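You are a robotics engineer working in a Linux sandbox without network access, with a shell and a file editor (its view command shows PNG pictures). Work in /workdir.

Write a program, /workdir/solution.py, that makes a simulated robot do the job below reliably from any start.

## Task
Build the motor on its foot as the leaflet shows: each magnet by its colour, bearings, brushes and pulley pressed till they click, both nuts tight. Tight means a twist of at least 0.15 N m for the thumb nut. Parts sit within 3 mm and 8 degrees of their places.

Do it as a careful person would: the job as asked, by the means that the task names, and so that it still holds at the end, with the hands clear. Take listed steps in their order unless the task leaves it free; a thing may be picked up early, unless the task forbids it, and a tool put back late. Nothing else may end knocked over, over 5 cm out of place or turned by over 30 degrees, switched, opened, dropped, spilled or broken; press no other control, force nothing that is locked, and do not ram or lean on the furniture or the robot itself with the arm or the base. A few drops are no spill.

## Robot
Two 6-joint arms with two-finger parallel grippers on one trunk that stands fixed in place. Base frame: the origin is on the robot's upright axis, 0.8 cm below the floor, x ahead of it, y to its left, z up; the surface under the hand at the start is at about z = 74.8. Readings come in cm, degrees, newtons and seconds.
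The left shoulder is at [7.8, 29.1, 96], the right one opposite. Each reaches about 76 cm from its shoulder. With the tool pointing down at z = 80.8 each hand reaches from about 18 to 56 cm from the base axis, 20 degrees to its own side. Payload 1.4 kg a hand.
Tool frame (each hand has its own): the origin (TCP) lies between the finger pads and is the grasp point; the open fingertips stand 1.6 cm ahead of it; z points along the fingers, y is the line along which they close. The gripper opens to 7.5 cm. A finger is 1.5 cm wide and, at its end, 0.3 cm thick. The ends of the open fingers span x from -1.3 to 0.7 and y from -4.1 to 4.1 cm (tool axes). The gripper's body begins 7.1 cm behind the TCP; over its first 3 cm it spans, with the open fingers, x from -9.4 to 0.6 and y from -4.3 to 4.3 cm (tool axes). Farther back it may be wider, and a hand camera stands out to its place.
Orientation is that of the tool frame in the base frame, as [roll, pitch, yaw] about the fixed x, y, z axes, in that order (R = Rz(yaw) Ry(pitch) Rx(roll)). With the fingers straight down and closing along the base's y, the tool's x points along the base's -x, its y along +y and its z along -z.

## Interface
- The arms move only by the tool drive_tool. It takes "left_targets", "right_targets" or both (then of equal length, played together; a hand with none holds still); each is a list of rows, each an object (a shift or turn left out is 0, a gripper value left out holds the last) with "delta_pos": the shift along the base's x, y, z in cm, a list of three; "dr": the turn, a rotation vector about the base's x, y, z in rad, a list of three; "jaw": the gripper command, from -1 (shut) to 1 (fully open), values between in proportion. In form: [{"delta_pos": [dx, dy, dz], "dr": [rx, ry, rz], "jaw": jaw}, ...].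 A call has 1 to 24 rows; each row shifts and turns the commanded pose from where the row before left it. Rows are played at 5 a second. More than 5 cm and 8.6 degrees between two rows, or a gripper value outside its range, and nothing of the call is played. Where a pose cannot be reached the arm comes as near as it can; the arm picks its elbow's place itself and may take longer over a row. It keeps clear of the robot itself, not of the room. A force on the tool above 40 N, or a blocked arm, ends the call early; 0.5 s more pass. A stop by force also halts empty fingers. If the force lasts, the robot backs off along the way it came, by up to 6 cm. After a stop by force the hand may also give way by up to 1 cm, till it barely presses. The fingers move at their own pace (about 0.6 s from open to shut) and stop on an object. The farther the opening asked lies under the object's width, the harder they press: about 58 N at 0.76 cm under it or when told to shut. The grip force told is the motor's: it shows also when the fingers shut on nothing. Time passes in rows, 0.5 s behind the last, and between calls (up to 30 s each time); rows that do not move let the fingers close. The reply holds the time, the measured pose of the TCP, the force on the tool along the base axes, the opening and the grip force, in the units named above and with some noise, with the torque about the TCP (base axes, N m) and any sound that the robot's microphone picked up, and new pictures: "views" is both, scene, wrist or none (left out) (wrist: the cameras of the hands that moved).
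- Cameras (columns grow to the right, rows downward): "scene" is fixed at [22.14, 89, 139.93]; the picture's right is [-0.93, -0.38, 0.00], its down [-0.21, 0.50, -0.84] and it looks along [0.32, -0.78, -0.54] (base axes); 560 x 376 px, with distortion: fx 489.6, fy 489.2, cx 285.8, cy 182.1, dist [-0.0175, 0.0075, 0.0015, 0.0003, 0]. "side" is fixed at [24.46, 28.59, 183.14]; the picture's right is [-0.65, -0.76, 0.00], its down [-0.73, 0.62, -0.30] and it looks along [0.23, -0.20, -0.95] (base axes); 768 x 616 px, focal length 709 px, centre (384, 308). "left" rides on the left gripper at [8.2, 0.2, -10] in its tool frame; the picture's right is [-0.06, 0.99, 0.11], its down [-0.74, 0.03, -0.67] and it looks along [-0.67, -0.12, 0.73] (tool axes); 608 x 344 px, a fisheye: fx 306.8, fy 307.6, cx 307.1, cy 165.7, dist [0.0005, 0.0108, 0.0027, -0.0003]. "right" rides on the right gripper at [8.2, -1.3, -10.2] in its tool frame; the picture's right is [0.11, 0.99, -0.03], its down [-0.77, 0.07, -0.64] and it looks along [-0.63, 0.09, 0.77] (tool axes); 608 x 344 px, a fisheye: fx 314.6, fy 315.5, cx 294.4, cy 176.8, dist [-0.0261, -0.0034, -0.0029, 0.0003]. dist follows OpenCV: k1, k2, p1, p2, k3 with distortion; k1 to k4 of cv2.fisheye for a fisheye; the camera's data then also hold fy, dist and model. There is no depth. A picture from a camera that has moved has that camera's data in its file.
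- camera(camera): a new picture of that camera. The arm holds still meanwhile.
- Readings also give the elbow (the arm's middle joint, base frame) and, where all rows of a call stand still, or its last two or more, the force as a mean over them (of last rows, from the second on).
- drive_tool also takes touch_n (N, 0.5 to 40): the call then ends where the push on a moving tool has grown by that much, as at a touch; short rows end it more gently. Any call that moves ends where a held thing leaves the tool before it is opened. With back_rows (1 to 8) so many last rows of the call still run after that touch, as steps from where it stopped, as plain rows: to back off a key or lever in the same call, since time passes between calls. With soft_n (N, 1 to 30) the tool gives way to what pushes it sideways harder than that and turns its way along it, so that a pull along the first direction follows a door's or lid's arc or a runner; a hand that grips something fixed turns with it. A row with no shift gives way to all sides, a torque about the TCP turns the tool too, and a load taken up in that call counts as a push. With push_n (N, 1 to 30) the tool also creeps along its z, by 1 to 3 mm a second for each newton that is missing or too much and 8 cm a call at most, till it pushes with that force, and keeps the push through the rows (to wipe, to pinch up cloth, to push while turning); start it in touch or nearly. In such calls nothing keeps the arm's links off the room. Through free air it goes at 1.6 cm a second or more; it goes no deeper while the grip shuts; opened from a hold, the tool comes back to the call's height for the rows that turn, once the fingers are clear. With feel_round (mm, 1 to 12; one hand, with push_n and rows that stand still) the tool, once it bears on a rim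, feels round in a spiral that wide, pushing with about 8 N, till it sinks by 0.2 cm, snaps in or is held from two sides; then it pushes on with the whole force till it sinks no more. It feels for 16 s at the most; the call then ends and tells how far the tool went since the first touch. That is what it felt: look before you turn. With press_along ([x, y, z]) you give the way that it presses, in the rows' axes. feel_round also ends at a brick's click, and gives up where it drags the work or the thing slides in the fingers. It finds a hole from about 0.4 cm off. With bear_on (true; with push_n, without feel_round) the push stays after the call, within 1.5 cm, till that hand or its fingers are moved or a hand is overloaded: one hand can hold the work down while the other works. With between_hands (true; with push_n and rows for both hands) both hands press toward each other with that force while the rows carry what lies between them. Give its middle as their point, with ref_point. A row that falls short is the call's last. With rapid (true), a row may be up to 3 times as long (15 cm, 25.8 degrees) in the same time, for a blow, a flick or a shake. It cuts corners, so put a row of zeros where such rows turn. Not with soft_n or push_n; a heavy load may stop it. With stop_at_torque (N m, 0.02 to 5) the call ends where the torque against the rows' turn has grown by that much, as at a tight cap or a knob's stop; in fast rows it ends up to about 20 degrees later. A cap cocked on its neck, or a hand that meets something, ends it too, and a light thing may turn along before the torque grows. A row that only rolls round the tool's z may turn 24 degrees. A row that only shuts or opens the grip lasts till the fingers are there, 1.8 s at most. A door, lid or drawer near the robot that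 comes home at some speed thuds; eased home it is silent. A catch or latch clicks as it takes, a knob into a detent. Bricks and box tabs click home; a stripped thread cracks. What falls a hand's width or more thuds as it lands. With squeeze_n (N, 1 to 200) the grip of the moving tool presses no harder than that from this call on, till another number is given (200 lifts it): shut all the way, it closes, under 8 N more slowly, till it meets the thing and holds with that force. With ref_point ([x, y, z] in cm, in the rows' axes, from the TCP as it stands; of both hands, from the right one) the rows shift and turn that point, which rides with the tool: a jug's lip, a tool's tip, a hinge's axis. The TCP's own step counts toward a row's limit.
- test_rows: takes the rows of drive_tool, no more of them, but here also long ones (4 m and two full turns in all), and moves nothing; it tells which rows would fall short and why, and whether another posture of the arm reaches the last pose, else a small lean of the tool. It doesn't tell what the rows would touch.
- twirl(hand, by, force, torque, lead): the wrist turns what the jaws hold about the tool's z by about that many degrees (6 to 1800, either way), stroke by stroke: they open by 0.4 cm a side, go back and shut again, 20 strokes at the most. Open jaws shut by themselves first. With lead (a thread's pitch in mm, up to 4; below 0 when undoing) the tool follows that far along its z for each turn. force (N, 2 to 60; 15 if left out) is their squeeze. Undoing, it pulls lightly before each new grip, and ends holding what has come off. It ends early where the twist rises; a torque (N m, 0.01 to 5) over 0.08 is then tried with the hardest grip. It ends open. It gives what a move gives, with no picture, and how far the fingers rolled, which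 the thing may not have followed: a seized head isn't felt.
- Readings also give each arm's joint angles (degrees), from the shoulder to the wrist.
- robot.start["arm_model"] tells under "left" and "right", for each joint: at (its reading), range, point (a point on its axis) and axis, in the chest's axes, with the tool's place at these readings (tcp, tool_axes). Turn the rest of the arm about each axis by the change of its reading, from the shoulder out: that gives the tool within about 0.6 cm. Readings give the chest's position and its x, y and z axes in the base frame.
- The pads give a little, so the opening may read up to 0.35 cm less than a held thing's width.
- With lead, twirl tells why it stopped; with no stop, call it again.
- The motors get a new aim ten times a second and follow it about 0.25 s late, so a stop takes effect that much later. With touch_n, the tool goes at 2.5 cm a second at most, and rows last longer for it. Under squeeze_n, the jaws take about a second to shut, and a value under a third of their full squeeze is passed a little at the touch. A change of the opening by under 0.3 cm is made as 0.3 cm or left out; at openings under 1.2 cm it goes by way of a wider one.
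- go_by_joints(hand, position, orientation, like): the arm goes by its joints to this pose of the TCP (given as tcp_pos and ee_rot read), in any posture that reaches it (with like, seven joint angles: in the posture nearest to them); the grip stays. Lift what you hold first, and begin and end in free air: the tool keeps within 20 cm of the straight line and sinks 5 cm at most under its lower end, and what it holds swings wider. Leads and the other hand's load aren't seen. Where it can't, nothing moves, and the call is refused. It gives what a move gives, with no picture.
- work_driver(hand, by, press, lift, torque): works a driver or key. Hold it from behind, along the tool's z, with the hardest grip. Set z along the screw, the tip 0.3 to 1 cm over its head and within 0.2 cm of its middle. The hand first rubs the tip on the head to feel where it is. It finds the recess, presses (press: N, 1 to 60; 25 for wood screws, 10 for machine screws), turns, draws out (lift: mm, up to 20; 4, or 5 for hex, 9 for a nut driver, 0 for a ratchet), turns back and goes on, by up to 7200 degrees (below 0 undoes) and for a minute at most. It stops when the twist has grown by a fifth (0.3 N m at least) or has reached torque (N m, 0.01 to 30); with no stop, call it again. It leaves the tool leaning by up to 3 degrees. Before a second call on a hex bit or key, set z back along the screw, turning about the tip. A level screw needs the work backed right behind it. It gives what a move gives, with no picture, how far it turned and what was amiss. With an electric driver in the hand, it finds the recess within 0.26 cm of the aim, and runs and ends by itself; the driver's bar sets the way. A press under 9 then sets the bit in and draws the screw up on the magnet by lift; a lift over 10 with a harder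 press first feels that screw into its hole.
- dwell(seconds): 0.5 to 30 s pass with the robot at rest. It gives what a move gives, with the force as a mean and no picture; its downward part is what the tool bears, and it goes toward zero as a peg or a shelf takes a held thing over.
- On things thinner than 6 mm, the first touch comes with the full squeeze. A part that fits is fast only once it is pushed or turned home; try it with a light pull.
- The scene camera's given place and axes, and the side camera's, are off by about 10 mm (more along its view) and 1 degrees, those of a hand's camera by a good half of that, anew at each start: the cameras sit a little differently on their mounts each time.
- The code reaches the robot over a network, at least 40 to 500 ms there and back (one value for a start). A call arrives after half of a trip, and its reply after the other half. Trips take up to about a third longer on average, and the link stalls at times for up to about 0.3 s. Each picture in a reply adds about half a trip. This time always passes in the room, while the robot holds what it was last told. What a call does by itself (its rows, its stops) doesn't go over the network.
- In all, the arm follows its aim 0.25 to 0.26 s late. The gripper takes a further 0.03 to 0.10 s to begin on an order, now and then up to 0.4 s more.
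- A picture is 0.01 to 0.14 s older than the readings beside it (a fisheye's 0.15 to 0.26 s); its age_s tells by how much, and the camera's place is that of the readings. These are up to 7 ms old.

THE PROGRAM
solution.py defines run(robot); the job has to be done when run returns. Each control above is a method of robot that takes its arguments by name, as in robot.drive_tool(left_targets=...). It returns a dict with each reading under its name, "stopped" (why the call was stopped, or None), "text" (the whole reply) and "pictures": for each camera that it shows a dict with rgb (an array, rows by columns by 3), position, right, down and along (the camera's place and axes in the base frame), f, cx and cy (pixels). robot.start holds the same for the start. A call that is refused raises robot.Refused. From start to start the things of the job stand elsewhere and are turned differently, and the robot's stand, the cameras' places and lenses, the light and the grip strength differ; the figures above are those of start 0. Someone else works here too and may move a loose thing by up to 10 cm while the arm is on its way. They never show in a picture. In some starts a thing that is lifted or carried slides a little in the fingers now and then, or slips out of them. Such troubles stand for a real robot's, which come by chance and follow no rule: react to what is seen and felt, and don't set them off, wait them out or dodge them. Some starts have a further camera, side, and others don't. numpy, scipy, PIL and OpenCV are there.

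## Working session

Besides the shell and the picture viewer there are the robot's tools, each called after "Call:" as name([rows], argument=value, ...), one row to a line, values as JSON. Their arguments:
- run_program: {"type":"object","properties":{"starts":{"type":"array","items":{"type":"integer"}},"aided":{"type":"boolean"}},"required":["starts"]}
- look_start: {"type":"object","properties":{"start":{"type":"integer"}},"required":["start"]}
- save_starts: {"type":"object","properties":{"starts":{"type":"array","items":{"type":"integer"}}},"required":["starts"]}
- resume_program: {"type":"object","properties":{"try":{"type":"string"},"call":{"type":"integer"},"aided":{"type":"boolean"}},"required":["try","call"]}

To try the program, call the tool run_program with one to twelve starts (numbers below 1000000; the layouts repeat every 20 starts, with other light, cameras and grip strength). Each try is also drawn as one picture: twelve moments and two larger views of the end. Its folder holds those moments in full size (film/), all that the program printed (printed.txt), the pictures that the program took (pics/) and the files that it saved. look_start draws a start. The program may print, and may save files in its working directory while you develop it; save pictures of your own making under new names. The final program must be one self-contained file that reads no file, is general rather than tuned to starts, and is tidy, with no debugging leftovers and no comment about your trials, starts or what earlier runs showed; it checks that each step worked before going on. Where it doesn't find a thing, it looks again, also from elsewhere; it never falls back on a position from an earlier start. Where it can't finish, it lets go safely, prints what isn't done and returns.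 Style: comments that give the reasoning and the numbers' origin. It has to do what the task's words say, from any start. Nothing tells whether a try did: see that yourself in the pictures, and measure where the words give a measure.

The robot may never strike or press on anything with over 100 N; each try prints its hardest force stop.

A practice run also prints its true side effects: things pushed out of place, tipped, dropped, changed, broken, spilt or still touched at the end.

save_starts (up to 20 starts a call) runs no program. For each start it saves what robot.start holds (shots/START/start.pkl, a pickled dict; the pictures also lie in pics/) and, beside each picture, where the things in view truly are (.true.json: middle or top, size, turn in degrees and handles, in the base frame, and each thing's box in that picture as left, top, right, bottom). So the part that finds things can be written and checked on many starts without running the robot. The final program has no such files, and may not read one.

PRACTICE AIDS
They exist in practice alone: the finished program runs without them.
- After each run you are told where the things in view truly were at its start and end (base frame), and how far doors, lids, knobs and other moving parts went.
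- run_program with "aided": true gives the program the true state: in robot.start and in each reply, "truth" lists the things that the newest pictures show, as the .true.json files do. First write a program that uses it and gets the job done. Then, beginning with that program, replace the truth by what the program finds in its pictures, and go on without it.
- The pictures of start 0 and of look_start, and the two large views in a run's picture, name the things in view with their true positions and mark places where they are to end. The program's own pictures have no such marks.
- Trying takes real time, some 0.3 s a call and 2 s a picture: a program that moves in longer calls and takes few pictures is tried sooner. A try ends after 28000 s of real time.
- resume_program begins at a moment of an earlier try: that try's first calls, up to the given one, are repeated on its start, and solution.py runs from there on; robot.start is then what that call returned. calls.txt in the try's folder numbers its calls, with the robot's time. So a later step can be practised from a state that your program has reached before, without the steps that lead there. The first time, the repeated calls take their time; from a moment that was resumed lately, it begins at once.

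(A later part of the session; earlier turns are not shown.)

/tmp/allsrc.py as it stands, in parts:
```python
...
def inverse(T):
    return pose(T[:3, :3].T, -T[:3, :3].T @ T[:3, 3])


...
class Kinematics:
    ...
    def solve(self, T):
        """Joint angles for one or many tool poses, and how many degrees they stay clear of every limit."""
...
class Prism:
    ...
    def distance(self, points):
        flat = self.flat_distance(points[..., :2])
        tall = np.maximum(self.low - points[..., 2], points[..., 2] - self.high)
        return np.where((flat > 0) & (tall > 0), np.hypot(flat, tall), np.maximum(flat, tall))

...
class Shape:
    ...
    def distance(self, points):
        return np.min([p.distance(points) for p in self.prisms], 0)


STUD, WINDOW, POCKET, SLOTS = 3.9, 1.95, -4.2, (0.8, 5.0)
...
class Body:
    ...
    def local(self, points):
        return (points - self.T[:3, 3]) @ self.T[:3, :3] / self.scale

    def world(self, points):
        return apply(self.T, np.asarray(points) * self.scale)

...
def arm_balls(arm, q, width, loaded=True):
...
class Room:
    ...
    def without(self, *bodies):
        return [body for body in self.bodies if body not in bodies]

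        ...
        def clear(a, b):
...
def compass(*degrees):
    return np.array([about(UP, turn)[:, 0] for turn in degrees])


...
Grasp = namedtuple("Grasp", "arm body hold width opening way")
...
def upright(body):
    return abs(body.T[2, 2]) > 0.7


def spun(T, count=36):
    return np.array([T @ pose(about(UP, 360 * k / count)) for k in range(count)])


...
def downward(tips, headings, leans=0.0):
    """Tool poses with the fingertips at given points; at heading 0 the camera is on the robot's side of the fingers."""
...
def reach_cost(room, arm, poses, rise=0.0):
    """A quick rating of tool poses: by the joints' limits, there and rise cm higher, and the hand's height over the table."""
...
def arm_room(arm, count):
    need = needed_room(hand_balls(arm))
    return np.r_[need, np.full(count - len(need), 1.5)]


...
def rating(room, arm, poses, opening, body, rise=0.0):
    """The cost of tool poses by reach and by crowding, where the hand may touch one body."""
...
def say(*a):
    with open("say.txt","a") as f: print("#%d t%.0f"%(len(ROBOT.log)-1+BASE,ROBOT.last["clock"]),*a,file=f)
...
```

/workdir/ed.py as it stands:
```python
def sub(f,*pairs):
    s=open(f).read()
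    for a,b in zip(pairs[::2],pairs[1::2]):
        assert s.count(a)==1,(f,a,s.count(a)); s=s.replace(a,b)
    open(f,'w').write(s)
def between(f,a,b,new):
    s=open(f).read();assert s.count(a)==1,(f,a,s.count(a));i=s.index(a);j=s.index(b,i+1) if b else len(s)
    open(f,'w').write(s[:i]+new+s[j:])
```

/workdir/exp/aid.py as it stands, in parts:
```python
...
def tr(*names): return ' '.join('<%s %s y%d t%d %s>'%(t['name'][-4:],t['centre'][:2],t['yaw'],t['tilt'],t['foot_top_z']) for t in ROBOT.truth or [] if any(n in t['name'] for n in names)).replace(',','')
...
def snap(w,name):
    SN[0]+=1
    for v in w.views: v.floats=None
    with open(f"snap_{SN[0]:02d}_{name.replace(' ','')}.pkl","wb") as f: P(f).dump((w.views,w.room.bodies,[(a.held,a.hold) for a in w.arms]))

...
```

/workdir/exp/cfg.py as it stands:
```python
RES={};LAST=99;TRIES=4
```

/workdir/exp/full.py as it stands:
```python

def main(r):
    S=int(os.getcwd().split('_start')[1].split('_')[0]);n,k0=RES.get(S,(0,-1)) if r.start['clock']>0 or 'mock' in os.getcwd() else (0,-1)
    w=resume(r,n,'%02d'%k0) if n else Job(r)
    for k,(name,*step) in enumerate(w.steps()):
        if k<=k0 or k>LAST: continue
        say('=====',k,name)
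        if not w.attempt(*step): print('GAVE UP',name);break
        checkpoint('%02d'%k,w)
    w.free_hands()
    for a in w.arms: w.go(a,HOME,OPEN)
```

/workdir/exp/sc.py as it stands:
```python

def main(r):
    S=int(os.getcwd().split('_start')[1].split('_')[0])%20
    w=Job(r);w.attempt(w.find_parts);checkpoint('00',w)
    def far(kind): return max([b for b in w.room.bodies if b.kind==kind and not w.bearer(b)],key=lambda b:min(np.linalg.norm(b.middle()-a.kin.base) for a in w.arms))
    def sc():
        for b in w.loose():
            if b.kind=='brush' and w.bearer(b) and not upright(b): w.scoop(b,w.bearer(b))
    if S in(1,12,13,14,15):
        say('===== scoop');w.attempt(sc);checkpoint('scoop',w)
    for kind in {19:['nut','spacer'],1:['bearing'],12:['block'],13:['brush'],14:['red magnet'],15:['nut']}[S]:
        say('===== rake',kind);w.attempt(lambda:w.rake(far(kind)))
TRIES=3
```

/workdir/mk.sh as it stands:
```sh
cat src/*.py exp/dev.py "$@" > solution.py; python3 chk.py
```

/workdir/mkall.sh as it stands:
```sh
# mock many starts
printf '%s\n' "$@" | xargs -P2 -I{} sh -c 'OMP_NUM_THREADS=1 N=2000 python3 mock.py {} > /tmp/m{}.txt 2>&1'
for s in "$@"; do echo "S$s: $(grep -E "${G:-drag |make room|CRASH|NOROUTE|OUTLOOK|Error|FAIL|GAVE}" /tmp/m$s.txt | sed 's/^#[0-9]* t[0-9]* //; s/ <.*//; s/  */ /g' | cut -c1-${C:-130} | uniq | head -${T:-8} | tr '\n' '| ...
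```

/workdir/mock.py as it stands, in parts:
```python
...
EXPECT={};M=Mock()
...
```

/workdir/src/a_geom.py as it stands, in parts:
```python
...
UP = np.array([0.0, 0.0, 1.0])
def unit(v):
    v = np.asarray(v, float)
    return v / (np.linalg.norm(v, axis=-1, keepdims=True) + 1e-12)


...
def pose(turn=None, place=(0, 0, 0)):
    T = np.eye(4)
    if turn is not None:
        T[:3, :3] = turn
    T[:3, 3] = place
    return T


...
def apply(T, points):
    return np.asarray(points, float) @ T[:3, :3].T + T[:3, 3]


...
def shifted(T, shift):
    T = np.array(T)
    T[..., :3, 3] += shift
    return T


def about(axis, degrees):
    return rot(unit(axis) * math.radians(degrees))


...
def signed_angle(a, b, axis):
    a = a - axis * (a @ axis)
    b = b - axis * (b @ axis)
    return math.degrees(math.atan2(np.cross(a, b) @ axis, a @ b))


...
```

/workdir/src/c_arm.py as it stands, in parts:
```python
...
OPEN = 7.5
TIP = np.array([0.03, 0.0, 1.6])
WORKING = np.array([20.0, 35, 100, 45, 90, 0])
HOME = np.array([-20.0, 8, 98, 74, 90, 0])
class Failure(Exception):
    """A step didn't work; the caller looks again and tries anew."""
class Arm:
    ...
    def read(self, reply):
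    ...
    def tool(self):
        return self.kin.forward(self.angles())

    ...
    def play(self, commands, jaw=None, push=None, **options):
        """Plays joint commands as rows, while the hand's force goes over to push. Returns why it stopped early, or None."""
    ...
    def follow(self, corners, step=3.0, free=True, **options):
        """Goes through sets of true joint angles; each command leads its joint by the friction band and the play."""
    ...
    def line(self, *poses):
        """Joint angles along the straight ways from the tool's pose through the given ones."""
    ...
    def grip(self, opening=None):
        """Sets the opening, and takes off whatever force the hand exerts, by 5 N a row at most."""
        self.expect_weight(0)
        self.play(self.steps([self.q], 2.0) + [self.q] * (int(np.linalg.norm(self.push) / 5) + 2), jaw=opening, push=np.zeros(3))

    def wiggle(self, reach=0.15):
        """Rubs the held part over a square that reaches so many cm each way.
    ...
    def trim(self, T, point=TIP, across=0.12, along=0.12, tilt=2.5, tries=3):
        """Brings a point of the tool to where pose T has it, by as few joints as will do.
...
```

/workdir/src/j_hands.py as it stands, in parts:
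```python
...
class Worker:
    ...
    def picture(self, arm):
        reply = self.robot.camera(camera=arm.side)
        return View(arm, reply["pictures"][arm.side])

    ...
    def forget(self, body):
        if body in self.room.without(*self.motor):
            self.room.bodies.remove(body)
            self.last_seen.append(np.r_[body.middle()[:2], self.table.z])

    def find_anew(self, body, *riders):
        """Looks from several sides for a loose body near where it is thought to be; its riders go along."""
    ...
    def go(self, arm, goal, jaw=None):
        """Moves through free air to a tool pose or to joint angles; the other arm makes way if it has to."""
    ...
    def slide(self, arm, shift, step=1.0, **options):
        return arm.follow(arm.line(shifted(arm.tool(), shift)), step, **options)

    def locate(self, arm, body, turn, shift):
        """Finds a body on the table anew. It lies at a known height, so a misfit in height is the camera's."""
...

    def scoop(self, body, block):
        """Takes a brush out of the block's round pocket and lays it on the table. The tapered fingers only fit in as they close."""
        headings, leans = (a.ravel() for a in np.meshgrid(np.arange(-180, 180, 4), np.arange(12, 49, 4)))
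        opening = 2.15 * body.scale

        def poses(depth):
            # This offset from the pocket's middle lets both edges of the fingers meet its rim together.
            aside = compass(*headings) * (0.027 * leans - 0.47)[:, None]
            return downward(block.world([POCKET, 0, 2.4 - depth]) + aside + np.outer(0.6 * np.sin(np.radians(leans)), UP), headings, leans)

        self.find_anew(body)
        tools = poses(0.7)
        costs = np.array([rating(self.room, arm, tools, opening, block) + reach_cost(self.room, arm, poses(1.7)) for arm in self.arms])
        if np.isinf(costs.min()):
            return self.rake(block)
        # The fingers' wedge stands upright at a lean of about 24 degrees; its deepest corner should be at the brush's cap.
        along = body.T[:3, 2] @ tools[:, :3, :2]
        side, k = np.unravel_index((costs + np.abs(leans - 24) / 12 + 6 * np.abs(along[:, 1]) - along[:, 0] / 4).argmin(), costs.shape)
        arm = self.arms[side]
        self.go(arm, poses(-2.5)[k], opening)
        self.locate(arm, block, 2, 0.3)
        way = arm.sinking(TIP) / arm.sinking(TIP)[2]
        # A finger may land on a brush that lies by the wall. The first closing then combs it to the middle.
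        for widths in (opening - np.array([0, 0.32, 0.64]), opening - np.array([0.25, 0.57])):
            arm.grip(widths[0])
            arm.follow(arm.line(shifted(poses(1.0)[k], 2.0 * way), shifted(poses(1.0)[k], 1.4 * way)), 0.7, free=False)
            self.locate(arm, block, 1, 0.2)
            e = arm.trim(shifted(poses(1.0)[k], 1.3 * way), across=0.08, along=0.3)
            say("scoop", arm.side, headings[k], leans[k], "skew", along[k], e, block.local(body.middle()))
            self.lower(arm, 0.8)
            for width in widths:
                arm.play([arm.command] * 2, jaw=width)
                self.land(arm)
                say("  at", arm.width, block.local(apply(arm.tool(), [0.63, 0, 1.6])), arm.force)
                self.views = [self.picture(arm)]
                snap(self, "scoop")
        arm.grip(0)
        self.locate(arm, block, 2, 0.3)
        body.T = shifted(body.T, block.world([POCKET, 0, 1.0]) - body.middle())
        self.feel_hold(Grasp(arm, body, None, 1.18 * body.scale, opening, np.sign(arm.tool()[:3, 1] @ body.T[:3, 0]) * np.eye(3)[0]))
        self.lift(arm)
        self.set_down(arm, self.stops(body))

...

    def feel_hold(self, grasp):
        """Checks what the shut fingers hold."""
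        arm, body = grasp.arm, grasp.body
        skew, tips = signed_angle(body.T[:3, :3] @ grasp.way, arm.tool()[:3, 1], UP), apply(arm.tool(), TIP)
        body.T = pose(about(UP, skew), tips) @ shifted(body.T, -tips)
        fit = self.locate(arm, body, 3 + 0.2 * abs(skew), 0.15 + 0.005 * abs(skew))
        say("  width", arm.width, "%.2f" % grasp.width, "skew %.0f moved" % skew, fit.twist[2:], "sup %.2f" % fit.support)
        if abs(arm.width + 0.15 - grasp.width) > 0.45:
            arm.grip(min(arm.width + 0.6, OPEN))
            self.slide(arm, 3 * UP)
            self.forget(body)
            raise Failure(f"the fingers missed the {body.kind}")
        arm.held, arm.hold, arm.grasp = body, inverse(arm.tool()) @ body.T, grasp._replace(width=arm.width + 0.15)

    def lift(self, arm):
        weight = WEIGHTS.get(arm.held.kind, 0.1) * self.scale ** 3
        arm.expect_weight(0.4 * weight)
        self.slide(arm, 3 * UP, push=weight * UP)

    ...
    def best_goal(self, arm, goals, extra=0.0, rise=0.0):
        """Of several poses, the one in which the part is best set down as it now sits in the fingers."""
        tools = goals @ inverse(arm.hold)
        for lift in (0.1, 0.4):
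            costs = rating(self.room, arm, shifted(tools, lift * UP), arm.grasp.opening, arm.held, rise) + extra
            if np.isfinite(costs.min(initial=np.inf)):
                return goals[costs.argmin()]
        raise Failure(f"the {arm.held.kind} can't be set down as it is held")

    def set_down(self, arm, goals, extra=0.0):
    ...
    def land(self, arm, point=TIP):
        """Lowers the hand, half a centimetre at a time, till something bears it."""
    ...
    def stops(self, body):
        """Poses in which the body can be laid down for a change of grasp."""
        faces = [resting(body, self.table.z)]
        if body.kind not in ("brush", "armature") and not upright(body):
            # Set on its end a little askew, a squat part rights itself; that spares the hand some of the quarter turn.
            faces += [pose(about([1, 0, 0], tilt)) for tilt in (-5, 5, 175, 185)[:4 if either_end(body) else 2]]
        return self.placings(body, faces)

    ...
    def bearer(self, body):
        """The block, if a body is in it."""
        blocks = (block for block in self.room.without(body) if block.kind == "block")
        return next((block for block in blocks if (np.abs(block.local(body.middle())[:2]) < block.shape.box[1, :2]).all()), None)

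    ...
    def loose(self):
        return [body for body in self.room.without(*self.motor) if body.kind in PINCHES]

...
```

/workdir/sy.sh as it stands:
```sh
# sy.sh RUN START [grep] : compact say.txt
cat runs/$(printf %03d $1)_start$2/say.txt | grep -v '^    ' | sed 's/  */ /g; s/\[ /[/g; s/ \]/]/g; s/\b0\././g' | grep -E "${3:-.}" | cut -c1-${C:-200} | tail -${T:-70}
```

```bash
cd /workdir; for s in 1 12 13 14 15 19; do echo S$s; C=125 T=22 sh sy.sh 28 $s "scoop |  at| at |width|rake .*sup|anew|TEXT" | sed 's/^#[0-9]* t[0-9]* //; s/<.*//' | head -$((s==12||s==13?16:22)) | tr '\n' '|'; echo; done
```

```text
S1
anew brush [. . .34 .01 -.03 .] .5579337436348633 |scoop right -36 28 skew [.88 .04] [-.06 .04 -.1] [-4.08 .03 1.]|at 2.11 [-4.16 -.47 .76] [-3.8 -1. 4.1]|at 1.81 [-4.13 -.56 .39] [-11.8 -1.6 4.1]|at 1.5 [-4.14 -.53 .3] [-14.6 -2.6 6.]|scoop right -36 28 skew [.88 .04] [.04 .04 .13] [-4.15 .1 1.]|at 1.9 [-4.18 -.5 .69] [-4.8 -.2 3.4]|at 1.6 [-4.17 -.52 .49] [-10.4 -1.7 4.7]|width 1.08 1.17 skew 2 moved [. . . .] sup .00|rake bearing right 0 [-10.59 34.9 123.58 -8.34 87.17 76.89] sup .50 [-.06 .14 .61] |anew bearing [. . .49 6.95 -.2 .] .6571551284008937 |
S12
motor at [62.09 12.1] -16 sup .50 size .935 .992 |anew brush [-. . -.48 .01 .02 .] .5594084918114152 |scoop right -28 48 skew [-.66 .16] [.21 .11 .5] [-4.71 .11 1.]|at 2.05 [-3.86 .18 1.32] [-11.7 -6.4 4.4]|at 1.62 [-3.86 .18 1.2] [-7.1 -3.9 4.9]|at 1.32 [-3.9 .4 1.18] [-5.7 -2.6 6.1]|scoop right -28 48 skew [-.66 .16] [-.01 -.01 -.13] [-4.74 -.07 1.]|at 1.72 [-3.89 .27 1.46] [-2.8 -1. 3.9]|at 1.42 [-3.89 .29 1.38] [-6.7 -2.9 3.8]|width .0 1.09 skew -9 moved [. . . .] sup .00|motor at [62.08 12.1] -16 sup .50 size .928 .997 |anew brush [. -. 1.3 -.02 -.05 .] .573185893470999 |scoop right -28 48 skew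 [-.66 .18] [.02 .01 .15] [-4.7 .12 1.]|at 1.98 [-3.88 .32 1.38] [-12.6 -6. 5.8]|at 1.68 [-3.84 .24 1.12] [2.1 1.1 4.7]|at 1.39 [-3.86 .34 1.14] [-5.3 -2.2 5.1]|
S13
motor at [58.66 15.13] 169 sup .53 size .961 .999 |anew brush [-. -. 2.43 .08 .04 .] .5697750363469368 |scoop right 44 48 skew [-.53 .62] [-.07 -.04 -.06] [-4.07 -.41 1.]|at 2.04 [-4.87 .44 2.28] [-12.9 -6.6 4.8]|at 1.74 [-5.13 .68 2.26] [-13.6 -6.2 4.9]|at 1.43 [-5.29 .83 2.29] [-2.1 -.8 3.8]|scoop right 44 48 skew [-.53 .62] [-.14 -.08 -.27] [-4.2 -.33 1.]|at 1.82 [-4.7 .25 1.6] [-11.2 -5.6 3.8]|at 1.54 [-4.64 .19 1.31] [-10.4 -6.1 4.2]|width .0 1.13 skew -37 moved [. . . .] sup .00|motor at [58.67 15.11] -11 sup .47 size .960 1.002 |anew brush [-. -. -.23 -.01 -.01 .] .5712226180780238 |scoop right 44 48 skew [-.53 .61] [-.1 -.03 -.13] [-3.97 -.38 1.]|at 2.07 [-4.81 .43 2.24] [-12.5 -5.1 5.1]|at 1.76 [-4.97 .58 2.2] [-3.6 -1.4 5.]|at 1.46 [-5.26 .84 2.13] [-4.4 -2. 5.1]|
S14
anew brush [-. . .4 .01 -.01 .] .5872909268606346 |scoop right -28 24 skew [.91 .] [-.01 -.01 .11] [-3.5 .22 1.]|at 2.31 [-4.32 -.34 1.4] [-4.1 -1.6 4.5]|at 1.91 [-4.31 -.35 1.38] [-3.2 -1.1 5.8]|at 1.62 [-4.27 -.35 1.35] [-3.4 -1.6 7.6]|scoop right -28 24 skew [.91 .] [-.11 -.06 -.35] [-3.48 .23 1.]|at 2.01 [-4.36 -.28 1.59] [-.5 -1. 3.9]|at 1.72 [-4.35 -.3 1.56] [-3.9 -1.9 5.6]|width .0 1.26 skew -0 moved [.05 .76 .06 .03] sup .11|motor at [57.98 .84] -43 sup .39 size 1.064 .998 |rake red magnet left 0 [15.35 36.79 110.2 4.7 92.1 -13.91] sup .47 [-.19 .06 .26] |anew red magnet [. . . 6.59 -1.52 -.01] .6569223974723111 |
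S15
anew brush [-. . .79 . .02 .] .6180835846981739 |scoop right 48 28 skew [.88 -.01] [.04 .01 .01] [-4.65 -.13 1.]|at 2.18 [-4.03 -.23 .83] [-7. -1.5 4.5]|at 1.76 [-4.06 -.21 .58] [-6.7 -1.9 4.4]|at 1.44 [-4.06 -.23 .49] [-8.2 -2.5 5.5]|scoop right 48 28 skew [.88 -.01] [.2 .07 .1] [-4.77 -. 1.]|at 1.95 [-4. -.28 .59] [-7.2 -2.9 5.2]|at 1.73 [-4.07 -.24 .49] [-9.6 -3. 6.3]|width 1.12 1.20 skew -1 moved [. .04 .04 .03] sup .32|rake nut right 0 [42.91 38.67 106.02 4.29 92.26 -26.29] sup .54 [.04 -.06 .93] |anew nut [. . -.58 5.08 3.83 .] .5053799790759222 |
S19
rake nut left 5 [22.04 78.97 48.75 -5.12 94.35 -76.41] sup .54 [.17 .01 .9] |anew nut [. . .03 7. -1.98 .] .6889333293244411 |rake spacer right 0 [-1.09 33.76 119.55 -6.21 93.28 -29.91] sup .53 [-.07 -.02 .34] |anew spacer [. . .3 -.27 -.34 .] .6636413078962166 |
```

```bash
cd /workdir && export OMP_NUM_THREADS=1 && cat > t_.py <<'E'
from ed import *
f='src/j_hands.py'
between(f,'    def scoop(self, body, block):','    def feel_hold(','''    def scoop(self, body, block):
        """Takes a brush out of the block's round pocket and lays it on the table, or first brings it away from the wall."""
        headings, leans = (a.ravel() for a in np.meshgrid(np.arange(-180, 180, 4), np.arange(12, 49, 4)))

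        def poses(depth):
            # This offset from the pocket's middle lets both edges of the tapered fingers meet its rim together.
            aside = compass(*headings) * (0.024 * leans - 0.42)[:, None]
            return downward(block.world([POCKET, 0, 2.4 - depth]) + aside + np.outer(0.6 * np.sin(np.radians(leans)), UP), headings, leans)

        self.find_anew(body)
        tools, across = poses(0.7), unit(np.cross(UP, body.T[:3, 2]))
        # Where the brush crosses the line between the fingers' deepest corners, and half its width there.
        square = tools[:, :3, 1] @ across
        offsets, halves = (body.middle() - apply_all(tools, CORNER)) @ across / square, 0.59 * body.scale / np.abs(square)
        costs = np.array([rating(self.room, arm, tools, 2.2, block) + reach_cost(self.room, arm, poses(1.7)) for arm in self.arms])
        if np.isinf(costs.min()):
            return self.rake(block)
        # The fingers' wedge stands upright at a lean of about 24 degrees.
        side, k = np.unravel_index((costs + np.abs(leans - 24) / 12 + 3 * np.abs(offsets) + 20 * halves).argmin(), costs.shape)
        arm, opening = self.arms[side], min(2 * halves[k] + 0.75, 2.05 * body.scale)
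        say("scoop", arm.side, headings[k], leans[k], "square %.2f offset %.2f" % (square[k], offsets[k]), block.local(body.middle()))
        if abs(offsets[k]) > 0.24 and self.comb(arm, block, tools[k], np.sign(offsets[k]), halves[k]):
            return
        self.go(arm, poses(-2.5)[k], opening)
        for depth in (-0.3, 0.6):
            self.locate(arm, block, 1.5, 0.2)
            T = shifted(poses(depth)[k], np.clip(offsets[k], -0.1, 0.1) * tools[k, :3, 1])
            arm.follow(arm.line(T), 0.7, free=depth < 0)
            e = arm.trim(T, across=0.08, along=0.25)
        arm.play([arm.command] * 2, jaw=opening)
        self.land(arm)
        say("  at", e, block.local(apply(arm.tool(), CORNER)))
        arm.wiggle(0.2)
        # The fingers go deeper as they close.
        for width in (opening, opening - 0.32):
            arm.play([arm.command] * 2, jaw=width)
            self.land(arm)
            say("  at", arm.width, block.local(apply(arm.tool(), CORNER)))
        self.views = [self.picture(arm)]
        snap(self, "scoop")
        arm.grip(0)
        self.locate(arm, block, 2, 0.3)
        body.T = shifted(body.T, block.world([POCKET, 0, 1.0]) - body.middle())
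        self.feel_hold(Grasp(arm, body, None, 1.18 * body.scale, opening, np.sign(square[k]) * across @ body.T[:3, :3]))
        self.lift(arm)
        self.set_down(arm, self.stops(body))

    def comb(self, arm, block, level, side, half):
        """Puts one finger down between the pocket's wall and the brush, and opens it till it is `half` from the middle.

        The hand is the one at pose `level`, opened and tilted so that its other finger stays above the block.
        """
        out, middle = side * level[:3, 1], block.local(apply(level, CORNER))
        T = pose(about(np.cross(out, UP), 18) @ level[:3, :3])

        def at(rise):
            return shifted(T, block.world(middle) + 0.85 * out + rise * UP - apply(T, CORNER - [0, 3.6 * side, 0]))

        if np.isinf(rating(self.room, arm, at(-0.5)[None], 7.2, block)[0]):
            return False
        self.go(arm, at(3), 7.2)
        for rise in (1.0, 0.0):
            self.locate(arm, block, 1.5, 0.2)
            arm.follow(arm.line(at(rise)), 0.7)
        e = arm.trim(at(0), CORNER - [0, 3.6 * side, 0], along=0.2)
        # Its pad meets the wall about 1.66 from the middle, and pushes the block on by a millimetre or two.
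        wall = 7.2 - 2.1 * (1.66 * block.scale + 0.15 - 0.85)
        arm.play([arm.command] * 2, jaw=wall)
        self.land(arm, CORNER - [0, wall / 2 * side, 0])
        say("  comb", e, arm.width, block.local(apply(arm.tool(), CORNER - [0, wall / 2 * side, 0])))
        self.views = [self.picture(arm)]
        snap(self, "comb")
        for share in (1 / 3, 2 / 3, 1):
            arm.play([arm.command], jaw=wall + 2.1 * share * (1.66 * block.scale - 0.3 - half))
        self.views = [self.picture(arm)]
        snap(self, "comb")
        arm.grip()
        self.slide(arm, 2.5 * UP)
        self.locate(arm, block, 2, 0.3)
        return True

    def rake(self, body):
        """Draws a thing nearer with the shut fingertips over its far edge: rolled on its side, a hand reaches 6 cm farther than it pinches."""
        arm = min(self.arms, key=lambda arm: np.linalg.norm(body.middle() - arm.kin.base))
        out = unit((body.middle() - arm.kin.base) * [1, 1, 0])
        # The block has to stay within 5 cm of its place.
        pull = -out * (3.0 * (not body.tried) if body.kind == "block" else 7.5)
        section = np.array([far * out + high * UP for far in np.arange(0, 8, 0.1) for high in np.arange(0, 6, 0.1)])
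        edge = max(section[body.distance(body.middle() + section) < 0.05], key=lambda point: point @ (out + 1.5 * UP), default=0 * UP)
        stretched = downward(0, np.full(15, signed_angle(np.eye(3)[0], out, UP)), np.arange(27, 70, 3))
        tools = np.vstack([spun(T) for T in stretched])
        tools = shifted(tools, edge + 0.6 * out - apply_all(tools, CORNER))[tools[:, 2, 0] < 0]
        costs = sum(rating(self.room, arm, shifted(tools, body.middle() + share * pull), 0.0, body) for share in (0, 0.5, 1)) + 10 * tools[:, 2, 2]
        if np.isinf(costs.min()) or not pull.any():
            self.forget(body)
            raise Failure(f"the {body.kind} is out of reach")
        T, riders = tools[costs.argmin()], [other for other in self.room.without(body) if self.bearer(other) is body]
        self.go(arm, shifted(T, body.middle() + 2 * UP), 0)
        fit = self.locate(arm, body, 4, 0.3)
        arm.follow(arm.line(shifted(T, body.middle() + 0.3 * UP)), 0.7)
        arm.trim(shifted(T, body.middle() + 0.3 * UP), along=0.3)
        self.land(arm)
        say("rake", body.kind, arm.side, T[2, 2], arm.q, "sup %.2f" % fit.support, apply(arm.tool(), CORNER) - body.middle(), tr(body.kind))
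        arm.play([arm.q] * 3, push=-2 * UP)
        self.slide(arm, pull, 0.4, free=False)
        say("  raked", apply(arm.tool(), CORNER) - body.middle())
        arm.grip()
        self.slide(arm, 3 * UP)
        body.tried |= body.kind == "block"
        for each in (body, *riders):
            each.T = shifted(each.T, pull)
        self.find_anew(body, *riders)

''')
s=open(f).read().replace('apply_all(','apply(').replace('''        arm.play([arm.command] * 2, jaw=opening)
        self.land(arm)
        say("  at", e''','''        self.land(arm)
        say("  at", e''');open(f,'w').write(s)
sub('src/c_arm.py','''TIP = np.array([0.03, 0.0, 1.6])
''','''TIP, CORNER = np.array([[0.03, 0.0, 1.6], [0.63, 0.0, 1.6]])       # the middle of the fingers' ends, and their corner on the camera's side
''')
sub('exp/sc.py','''        for b in w.loose():
            if b.kind=='brush' and w.bearer(b) and not upright(b): w.scoop(b,w.bearer(b))''','''        for b in w.loose()*3:
            if b.kind=='brush' and w.bearer(b) and not upright(b): w.scoop(b,w.bearer(b))''','TRIES=3','TRIES=2',"12:['block']","12:['block','bearing']","14:['red magnet']","14:['red magnet','nut']")
E
python3 t_.py; grep -n "def apply" -A3 src/a_geom.py
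```

```text
41:def apply(T, points):
42-    return np.asarray(points, float) @ T[:3, :3].T + T[:3, 3]
43-
44-
```

```bash
cd /workdir && export OMP_NUM_THREADS=1 && python3 - <<'E'
from ed import *
sub('src/a_geom.py','return np.asarray(points, float) @ T[:3, :3].T + T[:3, 3]','return np.asarray(points, float) @ T[..., :3, :3].swapaxes(-1, -2) + T[..., :3, 3]')
E
cat >> exp/mockx.py <<'E'
_cb=Worker.comb
def cb(w,arm,block,level,side,half):
    EXPECT.clear();o=_cb(w,arm,block,level,side,half);print('COMB',o)
    for b in w.loose():
        if o and w.bearer(b) and not upright(b): b.T=shifted(b.T,(apply(level,CORNER)-b.middle())*[1,1,0])
    EXPECT.update(left=1.1,right=1.1);return o
Worker.comb=cb
E
sh mk.sh exp/aid.py exp/sc.py; C=70 G="scoop [lr]|COMB|rake .*sup|CRASH|NOROUTE|Error|FAIL|GAVE" sh mkall.sh 12 13 14 19
```

```text
S12: COMB False|scoop right 12 36 square 0.91 offset 0.42 [-4.65 -0.03 1. ]|FAILURE the brush can't be set down as it is held ['sc', 'sc', 'scoop'|FAILURE the brush can't be set down as it is held ['free_hands', 'set_|FAILURE the brush slipped out ['<lambda>', 'rake', 'go', 'follow', 'pl|rake block right -0.8090169943749475 [ 22.05 67.56 57.85 18.8 93.02 -7|rake bearing right -0.8910065241883679 [10.42 51.03 86.28 16.08 88.31 | #124
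S13: COMB False|scoop right 48 48 square 0.83 offset 0.48 [-4.38 -0.26 1. ]|rake brush right -0.7771459614569711 [12.46 72.68 49.96 18.4 86.86 76.| #89
S14: COMB False|scoop right -20 24 square -0.99 offset -0.51 [-3.55 0.2 1. ]|rake red magnet left -0.8910065241883678 [ 16.61 42.64 97.84 12.8 91.6|rake nut right -0.8910065241883677 [ 33.72 33.77 113.33 6.32 89.85 -0.| #115
S19: rake nut left -0.5000000000000002 [ 21.8 87. 38.14 -5.4 94.4 -77.72] s|rake spacer right -0.8910065241883678 [ 2.1 38.2 115.63 -0.31 93.58 -7| #72
```

```bash
cd /workdir && export OMP_NUM_THREADS=1 && python3 - <<'E'
from ed import *
sub('src/j_hands.py','for lift in (0.1, 0.4):','for lift in (0.1, 0.4, 1.0):')
sub('exp/mockx.py',"print('COMB',o)","""print('COMB',o)
    if not o:
        out=side*level[:3,1];T=pose(about(np.cross(out,UP),18)@level[:3,:3]);T=shifted(T,apply(level,CORNER)+.85*out-.5*UP-apply(T,CORNER-[0,3.6*side,0]));q,m=arm.kin.solve(T)
        B=arm_balls(arm,q,7.2);print('COMB',q.round(),m.round(),reach_cost(w.room,arm,T[None]),[b.kind for b in w.room.without(block) if (b.distance(B[:,:3])-B[:,3]-arm_room(arm,len(B))).min()<0])""")
E
sh mk.sh exp/aid.py exp/sc.py; C=100 T=2 G="COMB \[" sh mkall.sh 12 13 14
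```

```text
S12: COMB [20. 65. 59. 17. 81. 18.] 20.0 [0.44] ['armature', 'brush']| #114
S13: COMB [26. 76. 39. 21. 62. -3.] 6.0 [inf] ['brush']| #89
S14: COMB [ 28. 59. 62. 55. 119. 43.] 22.0 [0.42] ['brush']| #115
```

```bash
cd /workdir && export OMP_NUM_THREADS=1 && python3 - <<'E'
from ed import *
f='src/j_hands.py'
between(f,'''        costs = np.array([rating(self.room, arm, tools, 2.2, block)''','''        self.go(arm, poses(-2.5)[k], opening)''','''        # For combing, the opened hand is tilted so that one finger reaches down by the wall and the other stays above the block.
        outs, combs = np.sign(offsets)[:, None] * tools[:, :3, 1], tools.copy()
        tilts = Rotation.from_rotvec(18 * np.cross(outs, UP), degrees=True)
        combs[:, :3, :3] = tilts.as_matrix() @ tools[:, :3, :3]
        combs = shifted(combs, apply(tools - combs, CORNER) + 0.85 * outs + 3.6 * tilts.apply(outs))
        costs = np.array([rating(self.room, arm, tools, 2.2, block) + reach_cost(self.room, arm, poses(1.7)) + np.where(
            np.abs(offsets) > 0.24, rating(self.room, arm, combs, 7.2, block), 0) for arm in self.arms])
        # The fingers' wedge stands upright at a lean of about 24 degrees.
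        costs += np.where(np.abs(square) > 0.6, np.abs(leans - 24) / 12 + 3 * np.abs(offsets) + 20 * halves, np.inf)
        if np.isinf(costs.min()):
            return self.rake(block)
        side, k = np.unravel_index(costs.argmin(), costs.shape)
        arm, opening = self.arms[side], min(2 * halves[k] + 0.75, 2.05 * body.scale)
        say("scoop", arm.side, headings[k], leans[k], "square %.2f offset %.2f" % (square[k], offsets[k]), block.local(body.middle()))
        if abs(offsets[k]) > 0.24:
            return self.comb(arm, block, inverse(block.T) @ combs[k], np.sign(offsets[k]), halves[k])
''')
between(f,'    def comb(self','        # Its pad meets the wall','''    def comb(self, arm, block, T, side, half):
        """From pose T in the block's axes, a finger goes down by the pocket's wall and sweeps in to `half` from the middle."""
        self.go(arm, shifted(block.T @ T, 3 * UP), 7.2)
        for rise in (1.0, 0.0):
            self.locate(arm, block, 1.5, 0.2)
            arm.follow(arm.line(shifted(block.T @ T, rise * UP)), 0.7)
        e = arm.trim(block.T @ T, CORNER - [0, 3.6 * side, 0], along=0.2)
''')
sub(f,'''        self.locate(arm, block, 2, 0.3)
        return True
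''','''        self.locate(arm, block, 2, 0.3)
''')
between('exp/mockx.py','_cb=Worker.comb',None,'''_cb=Worker.comb
def cb(w,arm,block,T,side,half):
    EXPECT.clear();_cb(w,arm,block,T,side,half)
    for b in w.loose():
        if w.bearer(b) and not upright(b): b.T=shifted(b.T,-.45*side*(block.T@T)[:3,1]*[1,1,0])
    EXPECT.update(left=1.1,right=1.1)
Worker.comb=cb
''')
E
sh mk.sh exp/aid.py exp/sc.py; C=70 G="scoop [lr]|comb|rake .*sup|CRASH|NOROUTE|Error|FAIL|GAVE" sh mkall.sh 12 13 14
```

```text
S12: scoop right 16 48 square 0.88 offset 0.23 [-4.65 -0.03 1. ]|rake block right -0.8090169943749475 [ 22.04 67.54 57.9 18.73 93.02 -7|rake bearing right -0.8910065241883679 [11.65 51.56 84.68 17.12 88.72 | #108
S13: scoop right 44 48 square 0.78 offset 0.52 [-4.38 -0.26 1. ]| comb [ 0.02 -0.05 -0.01] 5.320039450549604 [-5.26 -1.62 1.49]|scoop right 48 48 square 0.83 offset 0.07 [-4.18 0.14 1. ]|rake brush right -0.7771459614569711 [12.46 72.68 49.97 18.39 86.86 76| #116
S14: scoop right -20 24 square -0.99 offset -0.51 [-3.55 0.2 1. ]| comb [-0.01 -0.03 0. ] 4.967792957047783 [-2.46 -0.95 1.54]|scoop right -20 24 square -0.99 offset -0.08 [-3.94 0.3 1. ]|rake red magnet left -0.8910065241883678 [ 16.61 42.62 97.83 12.79 91.|rake nut right -0.8910065241883677 [ 34.02 33.79 113.35 6.3 90.12 0.18| #132
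```

```bash
cd /workdir && export OMP_NUM_THREADS=1 && python3 - <<'E'
from ed import *
f='src/j_hands.py'
sub(f,'''        costs = np.array([rating(self.room, arm, tools, 2.2, block) + reach_cost(self.room, arm, poses(1.7)) + np.where(
            np.abs(offsets) > 0.24, rating(self.room, arm, combs, 7.2, block), 0) for arm in self.arms])
''','''        by_wall = np.abs(offsets) > np.maximum(0.8 * body.scale - halves, 0.15)
        costs = np.array([rating(self.room, arm, tools, 2.2, block) + reach_cost(self.room, arm, poses(1.7))
                          + np.where(by_wall, rating(self.room, arm, combs, 7.2, block), 0) for arm in self.arms])
''','if abs(offsets[k]) > 0.24:','if by_wall[k]:')
E
sh mk.sh exp/aid.py exp/sc.py; C=70 G="scoop [lr]|comb|rake .*sup|CRASH|NOROUTE|Error|FAIL|GAVE" sh mkall.sh 12 13
```

```text
S12: scoop right 20 40 square 0.84 offset 0.38 [-4.65 -0.03 1. ]| comb [0.02 0.02 0.03] 5.41296730664335 [-5.98 -0.36 1.43]|scoop right 12 36 square 0.91 offset 0.02 [-4.19 0.03 1. ]|rake block right -0.8090169943749475 [ 22.38 67.52 57.89 18.75 93.29 -|rake bearing right -0.8910065241883679 [11.31 51.52 84.7 17.12 88.46 2| #137
S13: scoop right 44 48 square 0.78 offset 0.52 [-4.38 -0.26 1. ]| comb [ 0.02 -0.05 -0.01] 5.320039450549604 [-5.26 -1.62 1.49]|scoop right 48 48 square 0.83 offset 0.07 [-4.18 0.14 1. ]|rake brush right -0.7771459614569711 [12.46 72.68 49.97 18.39 86.86 76| #116
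```

Call:
run_program(starts=[12,13,14,19], aided=true)

```text
start 12: the program ran to its end; ended at 427 s after 180 calls; force stops 0; side effects: none; picture: runs/029_start12/film.png
truly, at the start (base frame, cm): motor foot middle [62.0, 12.2, 78.1], turned -15.0 degrees; copper armature middle [48.2, -7.1, 78.7], turned -7.0 degrees; brass spacer middle [33.2, 22.8, 74.0], turned -59.0 degrees; steel motor can middle [51.3, 36.7, 76.5], turned -94.0 degrees; end shield middle [42.6, 24.3, 74.3], turned -167.0 degrees; cooling fan middle [50.7, 2.4, 74.6], turned 53.0 degrees; ball bearing middle [54.3, -17.4, 74.0], turned 156.0 degrees; red magnet middle [57.0, 0.6, 74.4], turned -17.0 degrees; blue magnet middle [68.2, 30.1, 74.4], turned 62.0 degrees; ball bearing middle [48.4, -22.0, 74.0], turned -19.0 degrees; yellow carbon brush middle [63.0, -8.0, 74.6], turned 72.0 degrees; yellow carbon brush middle [65.0, -16.8, 75.7], turned 100.0 degrees; thumb nut middle [44.6, 14.2, 74.3], turned -162.0 degrees; thumb nut middle [37.3, 37.2, 74.3], turned -146.0 degrees; black pulley middle [39.7, -12.2, 74.3], turned -104.0 degrees; parts block middle [64.0, -12.3, 74.8], turned -77.0 degrees
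truly, at the end (base frame, cm): motor foot middle [62.0, 12.2, 78.1], turned -15.0 degrees; copper armature middle [48.2, -7.1, 78.7], turned -7.0 degrees; brass spacer middle [33.2, 22.8, 74.0], turned -59.0 degrees; steel motor can middle [51.3, 36.7, 76.5], turned -94.0 degrees; end shield middle [42.6, 24.3, 74.3], turned -167.0 degrees; cooling fan middle [50.7, 2.4, 74.6], turned 53.0 degrees; ball bearing middle [47.2, -19.5, 74.0], turned 154.0 degrees; red magnet middle [57.0, 0.6, 74.4], turned -17.0 degrees; blue magnet middle [68.2, 30.1, 74.4], turned 62.0 degrees; ball bearing middle [48.4, -22.0, 74.0], turned -19.0 degrees; yellow carbon brush middle [41.7, 3.9, 74.0], turned 134.0 degrees; yellow carbon brush middle [62.6, -17.7, 75.7], turned 104.0 degrees; thumb nut middle [44.6, 14.2, 74.3], turned -162.0 degrees; thumb nut middle [37.3, 37.2, 74.3], turned -146.0 degrees; black pulley middle [39.7, -12.2, 74.3], turned -104.0 degrees; parts block middle [61.4, -13.3, 74.8], turned -75.0 degrees

start 13: the program ran to its end; ended at 378 s after 161 calls; force stops 0; side effects: none; picture: runs/029_start13/film.png
truly, at the start (base frame, cm): motor foot middle [58.5, 15.3, 79.4], turned -10.0 degrees; copper armature middle [51.4, -25.7, 80.1], turned -125.0 degrees; brass spacer middle [37.5, -6.4, 75.2], turned 127.0 degrees; steel motor can middle [39.1, 37.3, 77.8], turned -111.0 degrees; end shield middle [49.7, 37.1, 75.5], turned -66.0 degrees; cooling fan middle [34.7, 49.7, 75.8], turned -88.0 degrees; ball bearing middle [40.1, 13.1, 75.2], turned -13.0 degrees; red magnet middle [60.8, 30.2, 75.6], turned -31.0 degrees; blue magnet middle [39.0, 56.8, 75.6], turned 9.0 degrees; ball bearing middle [42.9, -11.0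, 75.2], turned 59.0 degrees; yellow carbon brush middle [63.7, 3.1, 75.8], turned 172.0 degrees; yellow carbon brush middle [68.1, -10.0, 75.2], turned -28.0 degrees; thumb nut middle [50.7, -6.1, 75.5], turned -105.0 degrees; thumb nut middle [61.8, -18.1, 75.5], turned -91.0 degrees; black pulley middle [41.3, 26.5, 75.5], turned -95.0 degrees
truly, at the end (base frame, cm): motor foot middle [58.5, 15.3, 79.4], turned -10.0 degrees; copper armature middle [51.4, -25.7, 80.1], turned -125.0 degrees; brass spacer middle [37.5, -6.4, 75.2], turned 127.0 degrees; steel motor can middle [39.1, 37.3, 77.8], turned -111.0 degrees; end shield middle [49.7, 37.1, 75.5], turned -66.0 degrees; cooling fan middle [34.7, 49.7, 75.8], turned -88.0 degrees; ball bearing middle [40.1, 13.1, 75.2], turned -13.0 degrees; red magnet middle [60.8, 30.2, 75.6], turned -31.0 degrees; blue magnet middle [39.0, 56.8, 75.6], turned 9.0 degrees; ball bearing middle [42.9, -11.0, 75.2], turned 59.0 degrees; yellow carbon brush middle [38.0, 4.0, 75.2], turned 168.0 degrees; yellow carbon brush middle [61.1, -12.2, 75.2], turned -21.0 degrees; thumb nut middle [50.7, -6.1, 75.5], turned -105.0 degrees; thumb nut middle [61.8, -18.1, 75.5], turned -91.0 degrees; black pulley middle [41.3, 26.5, 75.5], turned -95.0 degrees; parts block middle [63.4, -0.3, 76.0], turned -113.0 degrees

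start 14: the program ran to its end; ended at 371 s after 186 calls; force stops 0; side effects: none; picture: runs/029_start14/film.png
truly, at the start (base frame, cm): motor foot middle [57.8, 1.3, 79.6], turned -43.0 degrees; copper armature middle [29.1, -2.3, 80.3], turned -129.0 degrees; brass spacer middle [63.5, -8.0, 75.0], turned -136.0 degrees; steel motor can middle [62.5, 40.3, 77.8], turned 32.0 degrees; end shield middle [32.9, 12.1, 75.2], turned 106.0 degrees; cooling fan middle [59.9, 15.6, 75.6], turned 109.0 degrees; ball bearing middle [37.5, -2.5, 75.0], turned -152.0 degrees; red magnet middle [49.3, 20.1, 75.3], turned -32.0 degrees; blue magnet middle [58.3, 24.5, 75.3], turned 162.0 degrees; ball bearing middle [51.2, -25.0, 75.0], turned 7.0 degrees; yellow carbon brush middle [60.8, -11.8, 75.0], turned 75.0 degrees; yellow carbon brush middle [51.9, -9.5, 75.6], turned -119.0 degrees; thumb nut middle [42.8, 30.6, 75.2], turned -119.0 degrees; thumb nut middle [39.4, -7.2, 75.2], turned 129.0 degrees; black pulley middle [40.8, -20.8, 75.3], turned -24.0 degrees; parts block middle [51.3, -13.3, 75.8], turned -96.0 degrees
truly, at the end (base frame, cm): motor foot middle [57.8, 1.3, 79.6], turned -43.0 degrees; copper armature middle [29.1, -2.3, 80.3], turned -129.0 degrees; brass spacer middle [63.5, -8.0, 75.0], turned -136.0 degrees; steel motor can middle [62.5, 40.3, 77.8], turned 32.0 degrees; end shield middle [32.9, 12.1, 75.2], turned 106.0 degrees; cooling fan middle [59.9, 15.6, 75.6], turned 109.0 degrees; ball bearing middle [37.5, -2.5, 75.0], turned -152.0 degrees; red magnet middle [43.4, 23.3, 75.3], turned -48.0 degrees; blue magnet middle [58.3, 24.5, 75.3], turned 162.0 degrees; ball bearing middle [51.2, -25.0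, 75.0], turned 7.0 degrees; yellow carbon brush middle [60.8, -11.8, 75.0], turned 75.0 degrees; yellow carbon brush middle [49.7, -35.8, 75.0], turned -82.0 degrees; thumb nut middle [42.8, 30.6, 75.2], turned -119.0 degrees; thumb nut middle [33.2, -11.9, 75.2], turned 141.0 degrees; black pulley middle [40.8, -20.8, 75.3], turned -24.0 degrees; parts block middle [51.4, -13.3, 75.8], turned -96.0 degrees

start 19: the program ran to its end; ended at 232 s after 94 calls; force stops 0; side effects: none; picture: runs/029_start19/film.png
truly, at the start (base frame, cm): motor foot middle [57.2, -7.1, 78.3], turned -121.0 degrees; copper armature middle [52.8, -47.3, 79.0], turned -30.0 degrees; brass spacer middle [49.4, -34.0, 73.9], turned 119.0 degrees; steel motor can middle [59.7, 38.6, 76.6], turned 146.0 degrees; end shield middle [54.8, 16.4, 74.2], turned -55.0 degrees; cooling fan middle [37.5, -34.6, 74.5], turned 138.0 degrees; ball bearing middle [47.2, -17.6, 73.9], turned -5.0 degrees; red magnet middle [38.8, 36.8, 74.3], turned 10.0 degrees; blue magnet middle [65.0, 18.0, 74.3], turned 102.0 degrees; ball bearing middle [34.5, -28.4, 73.9], turned -33.0 degrees; yellow carbon brush middle [49.6, -3.6, 73.9], turned 12.0 degrees; yellow carbon brush middle [54.8, -35.3, 75.8], turned 93.0 degrees; thumb nut middle [46.0, -28.9, 74.2], turned -95.0 degrees; thumb nut middle [74.7, 9.3, 74.2], turned 119.0 degrees; black pulley middle [45.2, 7.6, 74.2], turned 44.0 degrees; parts block middle [55.0, -30.4, 74.7], turned -92.0 degrees
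truly, at the end (base frame, cm): motor foot middle [57.2, -7.1, 78.3], turned -121.0 degrees; copper armature middle [52.8, -47.3, 79.0], turned -30.0 degrees; brass spacer middle [41.9, -33.4, 73.9], turned 115.0 degrees; steel motor can middle [59.7, 38.6, 76.6], turned 146.0 degrees; end shield middle [54.8, 16.4, 74.2], turned -55.0 degrees; cooling fan middle [37.4, -34.7, 74.5], turned 138.0 degrees; ball bearing middle [47.2, -17.6, 73.9], turned -5.0 degrees; red magnet middle [38.8, 36.8, 74.3], turned 10.0 degrees; blue magnet middle [65.0, 18.0, 74.3], turned 102.0 degrees; ball bearing middle [34.5, -28.4, 73.9], turned -33.0 degrees; yellow carbon brush middle [49.6, -3.6, 73.9], turned 12.0 degrees; yellow carbon brush middle [54.8, -35.3, 75.8], turned 93.0 degrees; thumb nut middle [46.0, -28.9, 74.2], turned -95.0 degrees; thumb nut middle [70.3, 12.5, 74.2], turned 118.0 degrees; black pulley middle [45.2, 7.6, 74.2], turned 44.0 degrees; parts block middle [55.0, -30.4, 74.7], turned -92.0 degrees
```

```bash
cd /workdir; for s in 12 13 14 19; do echo S$s; C=125 T=40 sh sy.sh 29 $s "scoop |comb|[0-9] at |width|rake .*sup|raked|anew|TEXT|FAIL" | sed 's/^#[0-9]* t[0-9]* //; s/<.*//; s/\(\.[0-9][0-9]\)[0-9]*/\1/g' | tr '\n' '|'; echo; done
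```

```text
S12
anew brush [. . -.24 .02 .01 .] .57 |scoop right 20 40 square .78 offset .49 [-4.72 .02 1.]|comb [.04 .01 .01] 5.38 [-5.98 -.45 1.11]|anew brush [-. -. 18.13 -.1 -.98 .] .53 |scoop right 16 40 square .96 offset .09 [-4.28 .13 1.]|at [.02 .02 -.05] [-4.24 -.35 .98]|at 1.95 [-4.23 -.21 .66]|at 1.55 [-4.24 -.15 .66]|width .99 1.11 skew 17 moved [. . . .] sup .00|rake block right -.80 [21.5 68.47 55.71 20.91 91.48 -75.73] sup .59 [3.13 .92 .75] |raked [.56 .11 .84]|anew block [. . 1.09 .39 .04 .] .71 |rake bearing right -.89 [10.86 52.95 82.96 18.76 86.83 27.01] sup .53 [1.34 .42 -.29] |raked [-5.64 -1.46 -.21]|anew bearing [. . 1.28 .21 -.18 .] .65 |
S13
anew brush [-. . .99 .02 -.04 .] .60 |scoop right 48 48 square .82 offset .48 [-4.34 -.25 1.]|comb [.04 .09 .07] 5.29 [-4.98 -1.66 .78]|anew brush [-. . -10.95 .1 .03 .] .53 |scoop right 48 48 square .91 offset -.10 [-4.36 .23 1.]|at [-.02 -.01 -.01] [-4.46 .21 1.15]|at 1.93 [-4.54 .39 1.11]|at 1.54 [-4.55 .47 1.]|width .64 1.13 skew -23 moved [. . . .] sup .00|rake brush right -.77 [13.03 73.8 46.54 19.93 86.28 67.43] sup .50 [.96 .32 -.28] |raked [-5.86 -1.97 -.32]|anew brush [. -. 7.47 -.03 .21 .] .63 |
S14
anew brush [. . .16 .02 -.03 .] .58 |scoop right -16 24 square -.98 offset -.51 [-3.52 .21 1.]|comb [.1 .02 .06] 5.02 [-2.43 -.83 1.8]|anew brush [-. -. -1.97 .2 .24 .] .60 |scoop right -24 24 square -.99 offset -.09 [-3.86 .45 1.]|at [-.03 -.03 .02] [-4.08 -.65 .88]|at 1.98 [-4.11 -.53 .68]|at 1.68 [-4.16 -.46 .67]|width 1.16 1.25 skew 6 moved [.04 .11 -.18 .06] sup .33|rake red magnet left -.89 [16.37 43.82 98.17 12.39 92.51 -23.71] sup .49 [2.31 -.52 -.71] |raked [-4.54 .93 -.69]|anew red magnet [. -. -16.13 1.77 1.18 .] .61 |rake nut right -.89 [32.59 38.04 108.78 10.72 89.03 1.58] sup .52 [1.2 .84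 -.57] |raked [-4.98 -3.39 -.65]|anew nut [. . .26 .06 -.45 .] .73 |
S19
rake nut left -.58 [21.93 85.31 36.91 .1 94.34 -86.22] sup .54 [1.61 -.53 .66] |raked [-5.99 1.72 -.63]|anew nut [. . .29 2.74 1.07 .] .70 |rake spacer right -.89 [3.54 36.53 120.35 -7.31 95.69 -75.9] sup .53 [1.13 -.17 -.35] |raked [-6.2 .5 -.17]|anew spacer [. . .17 -.05 -.08 .] .66 |
```

```bash
cd /workdir && export OMP_NUM_THREADS=1 && sh mk.sh exp/aid.py exp/full.py exp/cfg.py; time C=90 T=5 G="make room|rake|scoop [lr]|CRASH|NOROUTE|Error|FAIL|GAVE" sh mkall.sh 3 4 5 6 8 9 10 11
```

```text
Still running in the background as job /tmp/bash_jobs.1000/d92cbab26674 (pid 8897).
```

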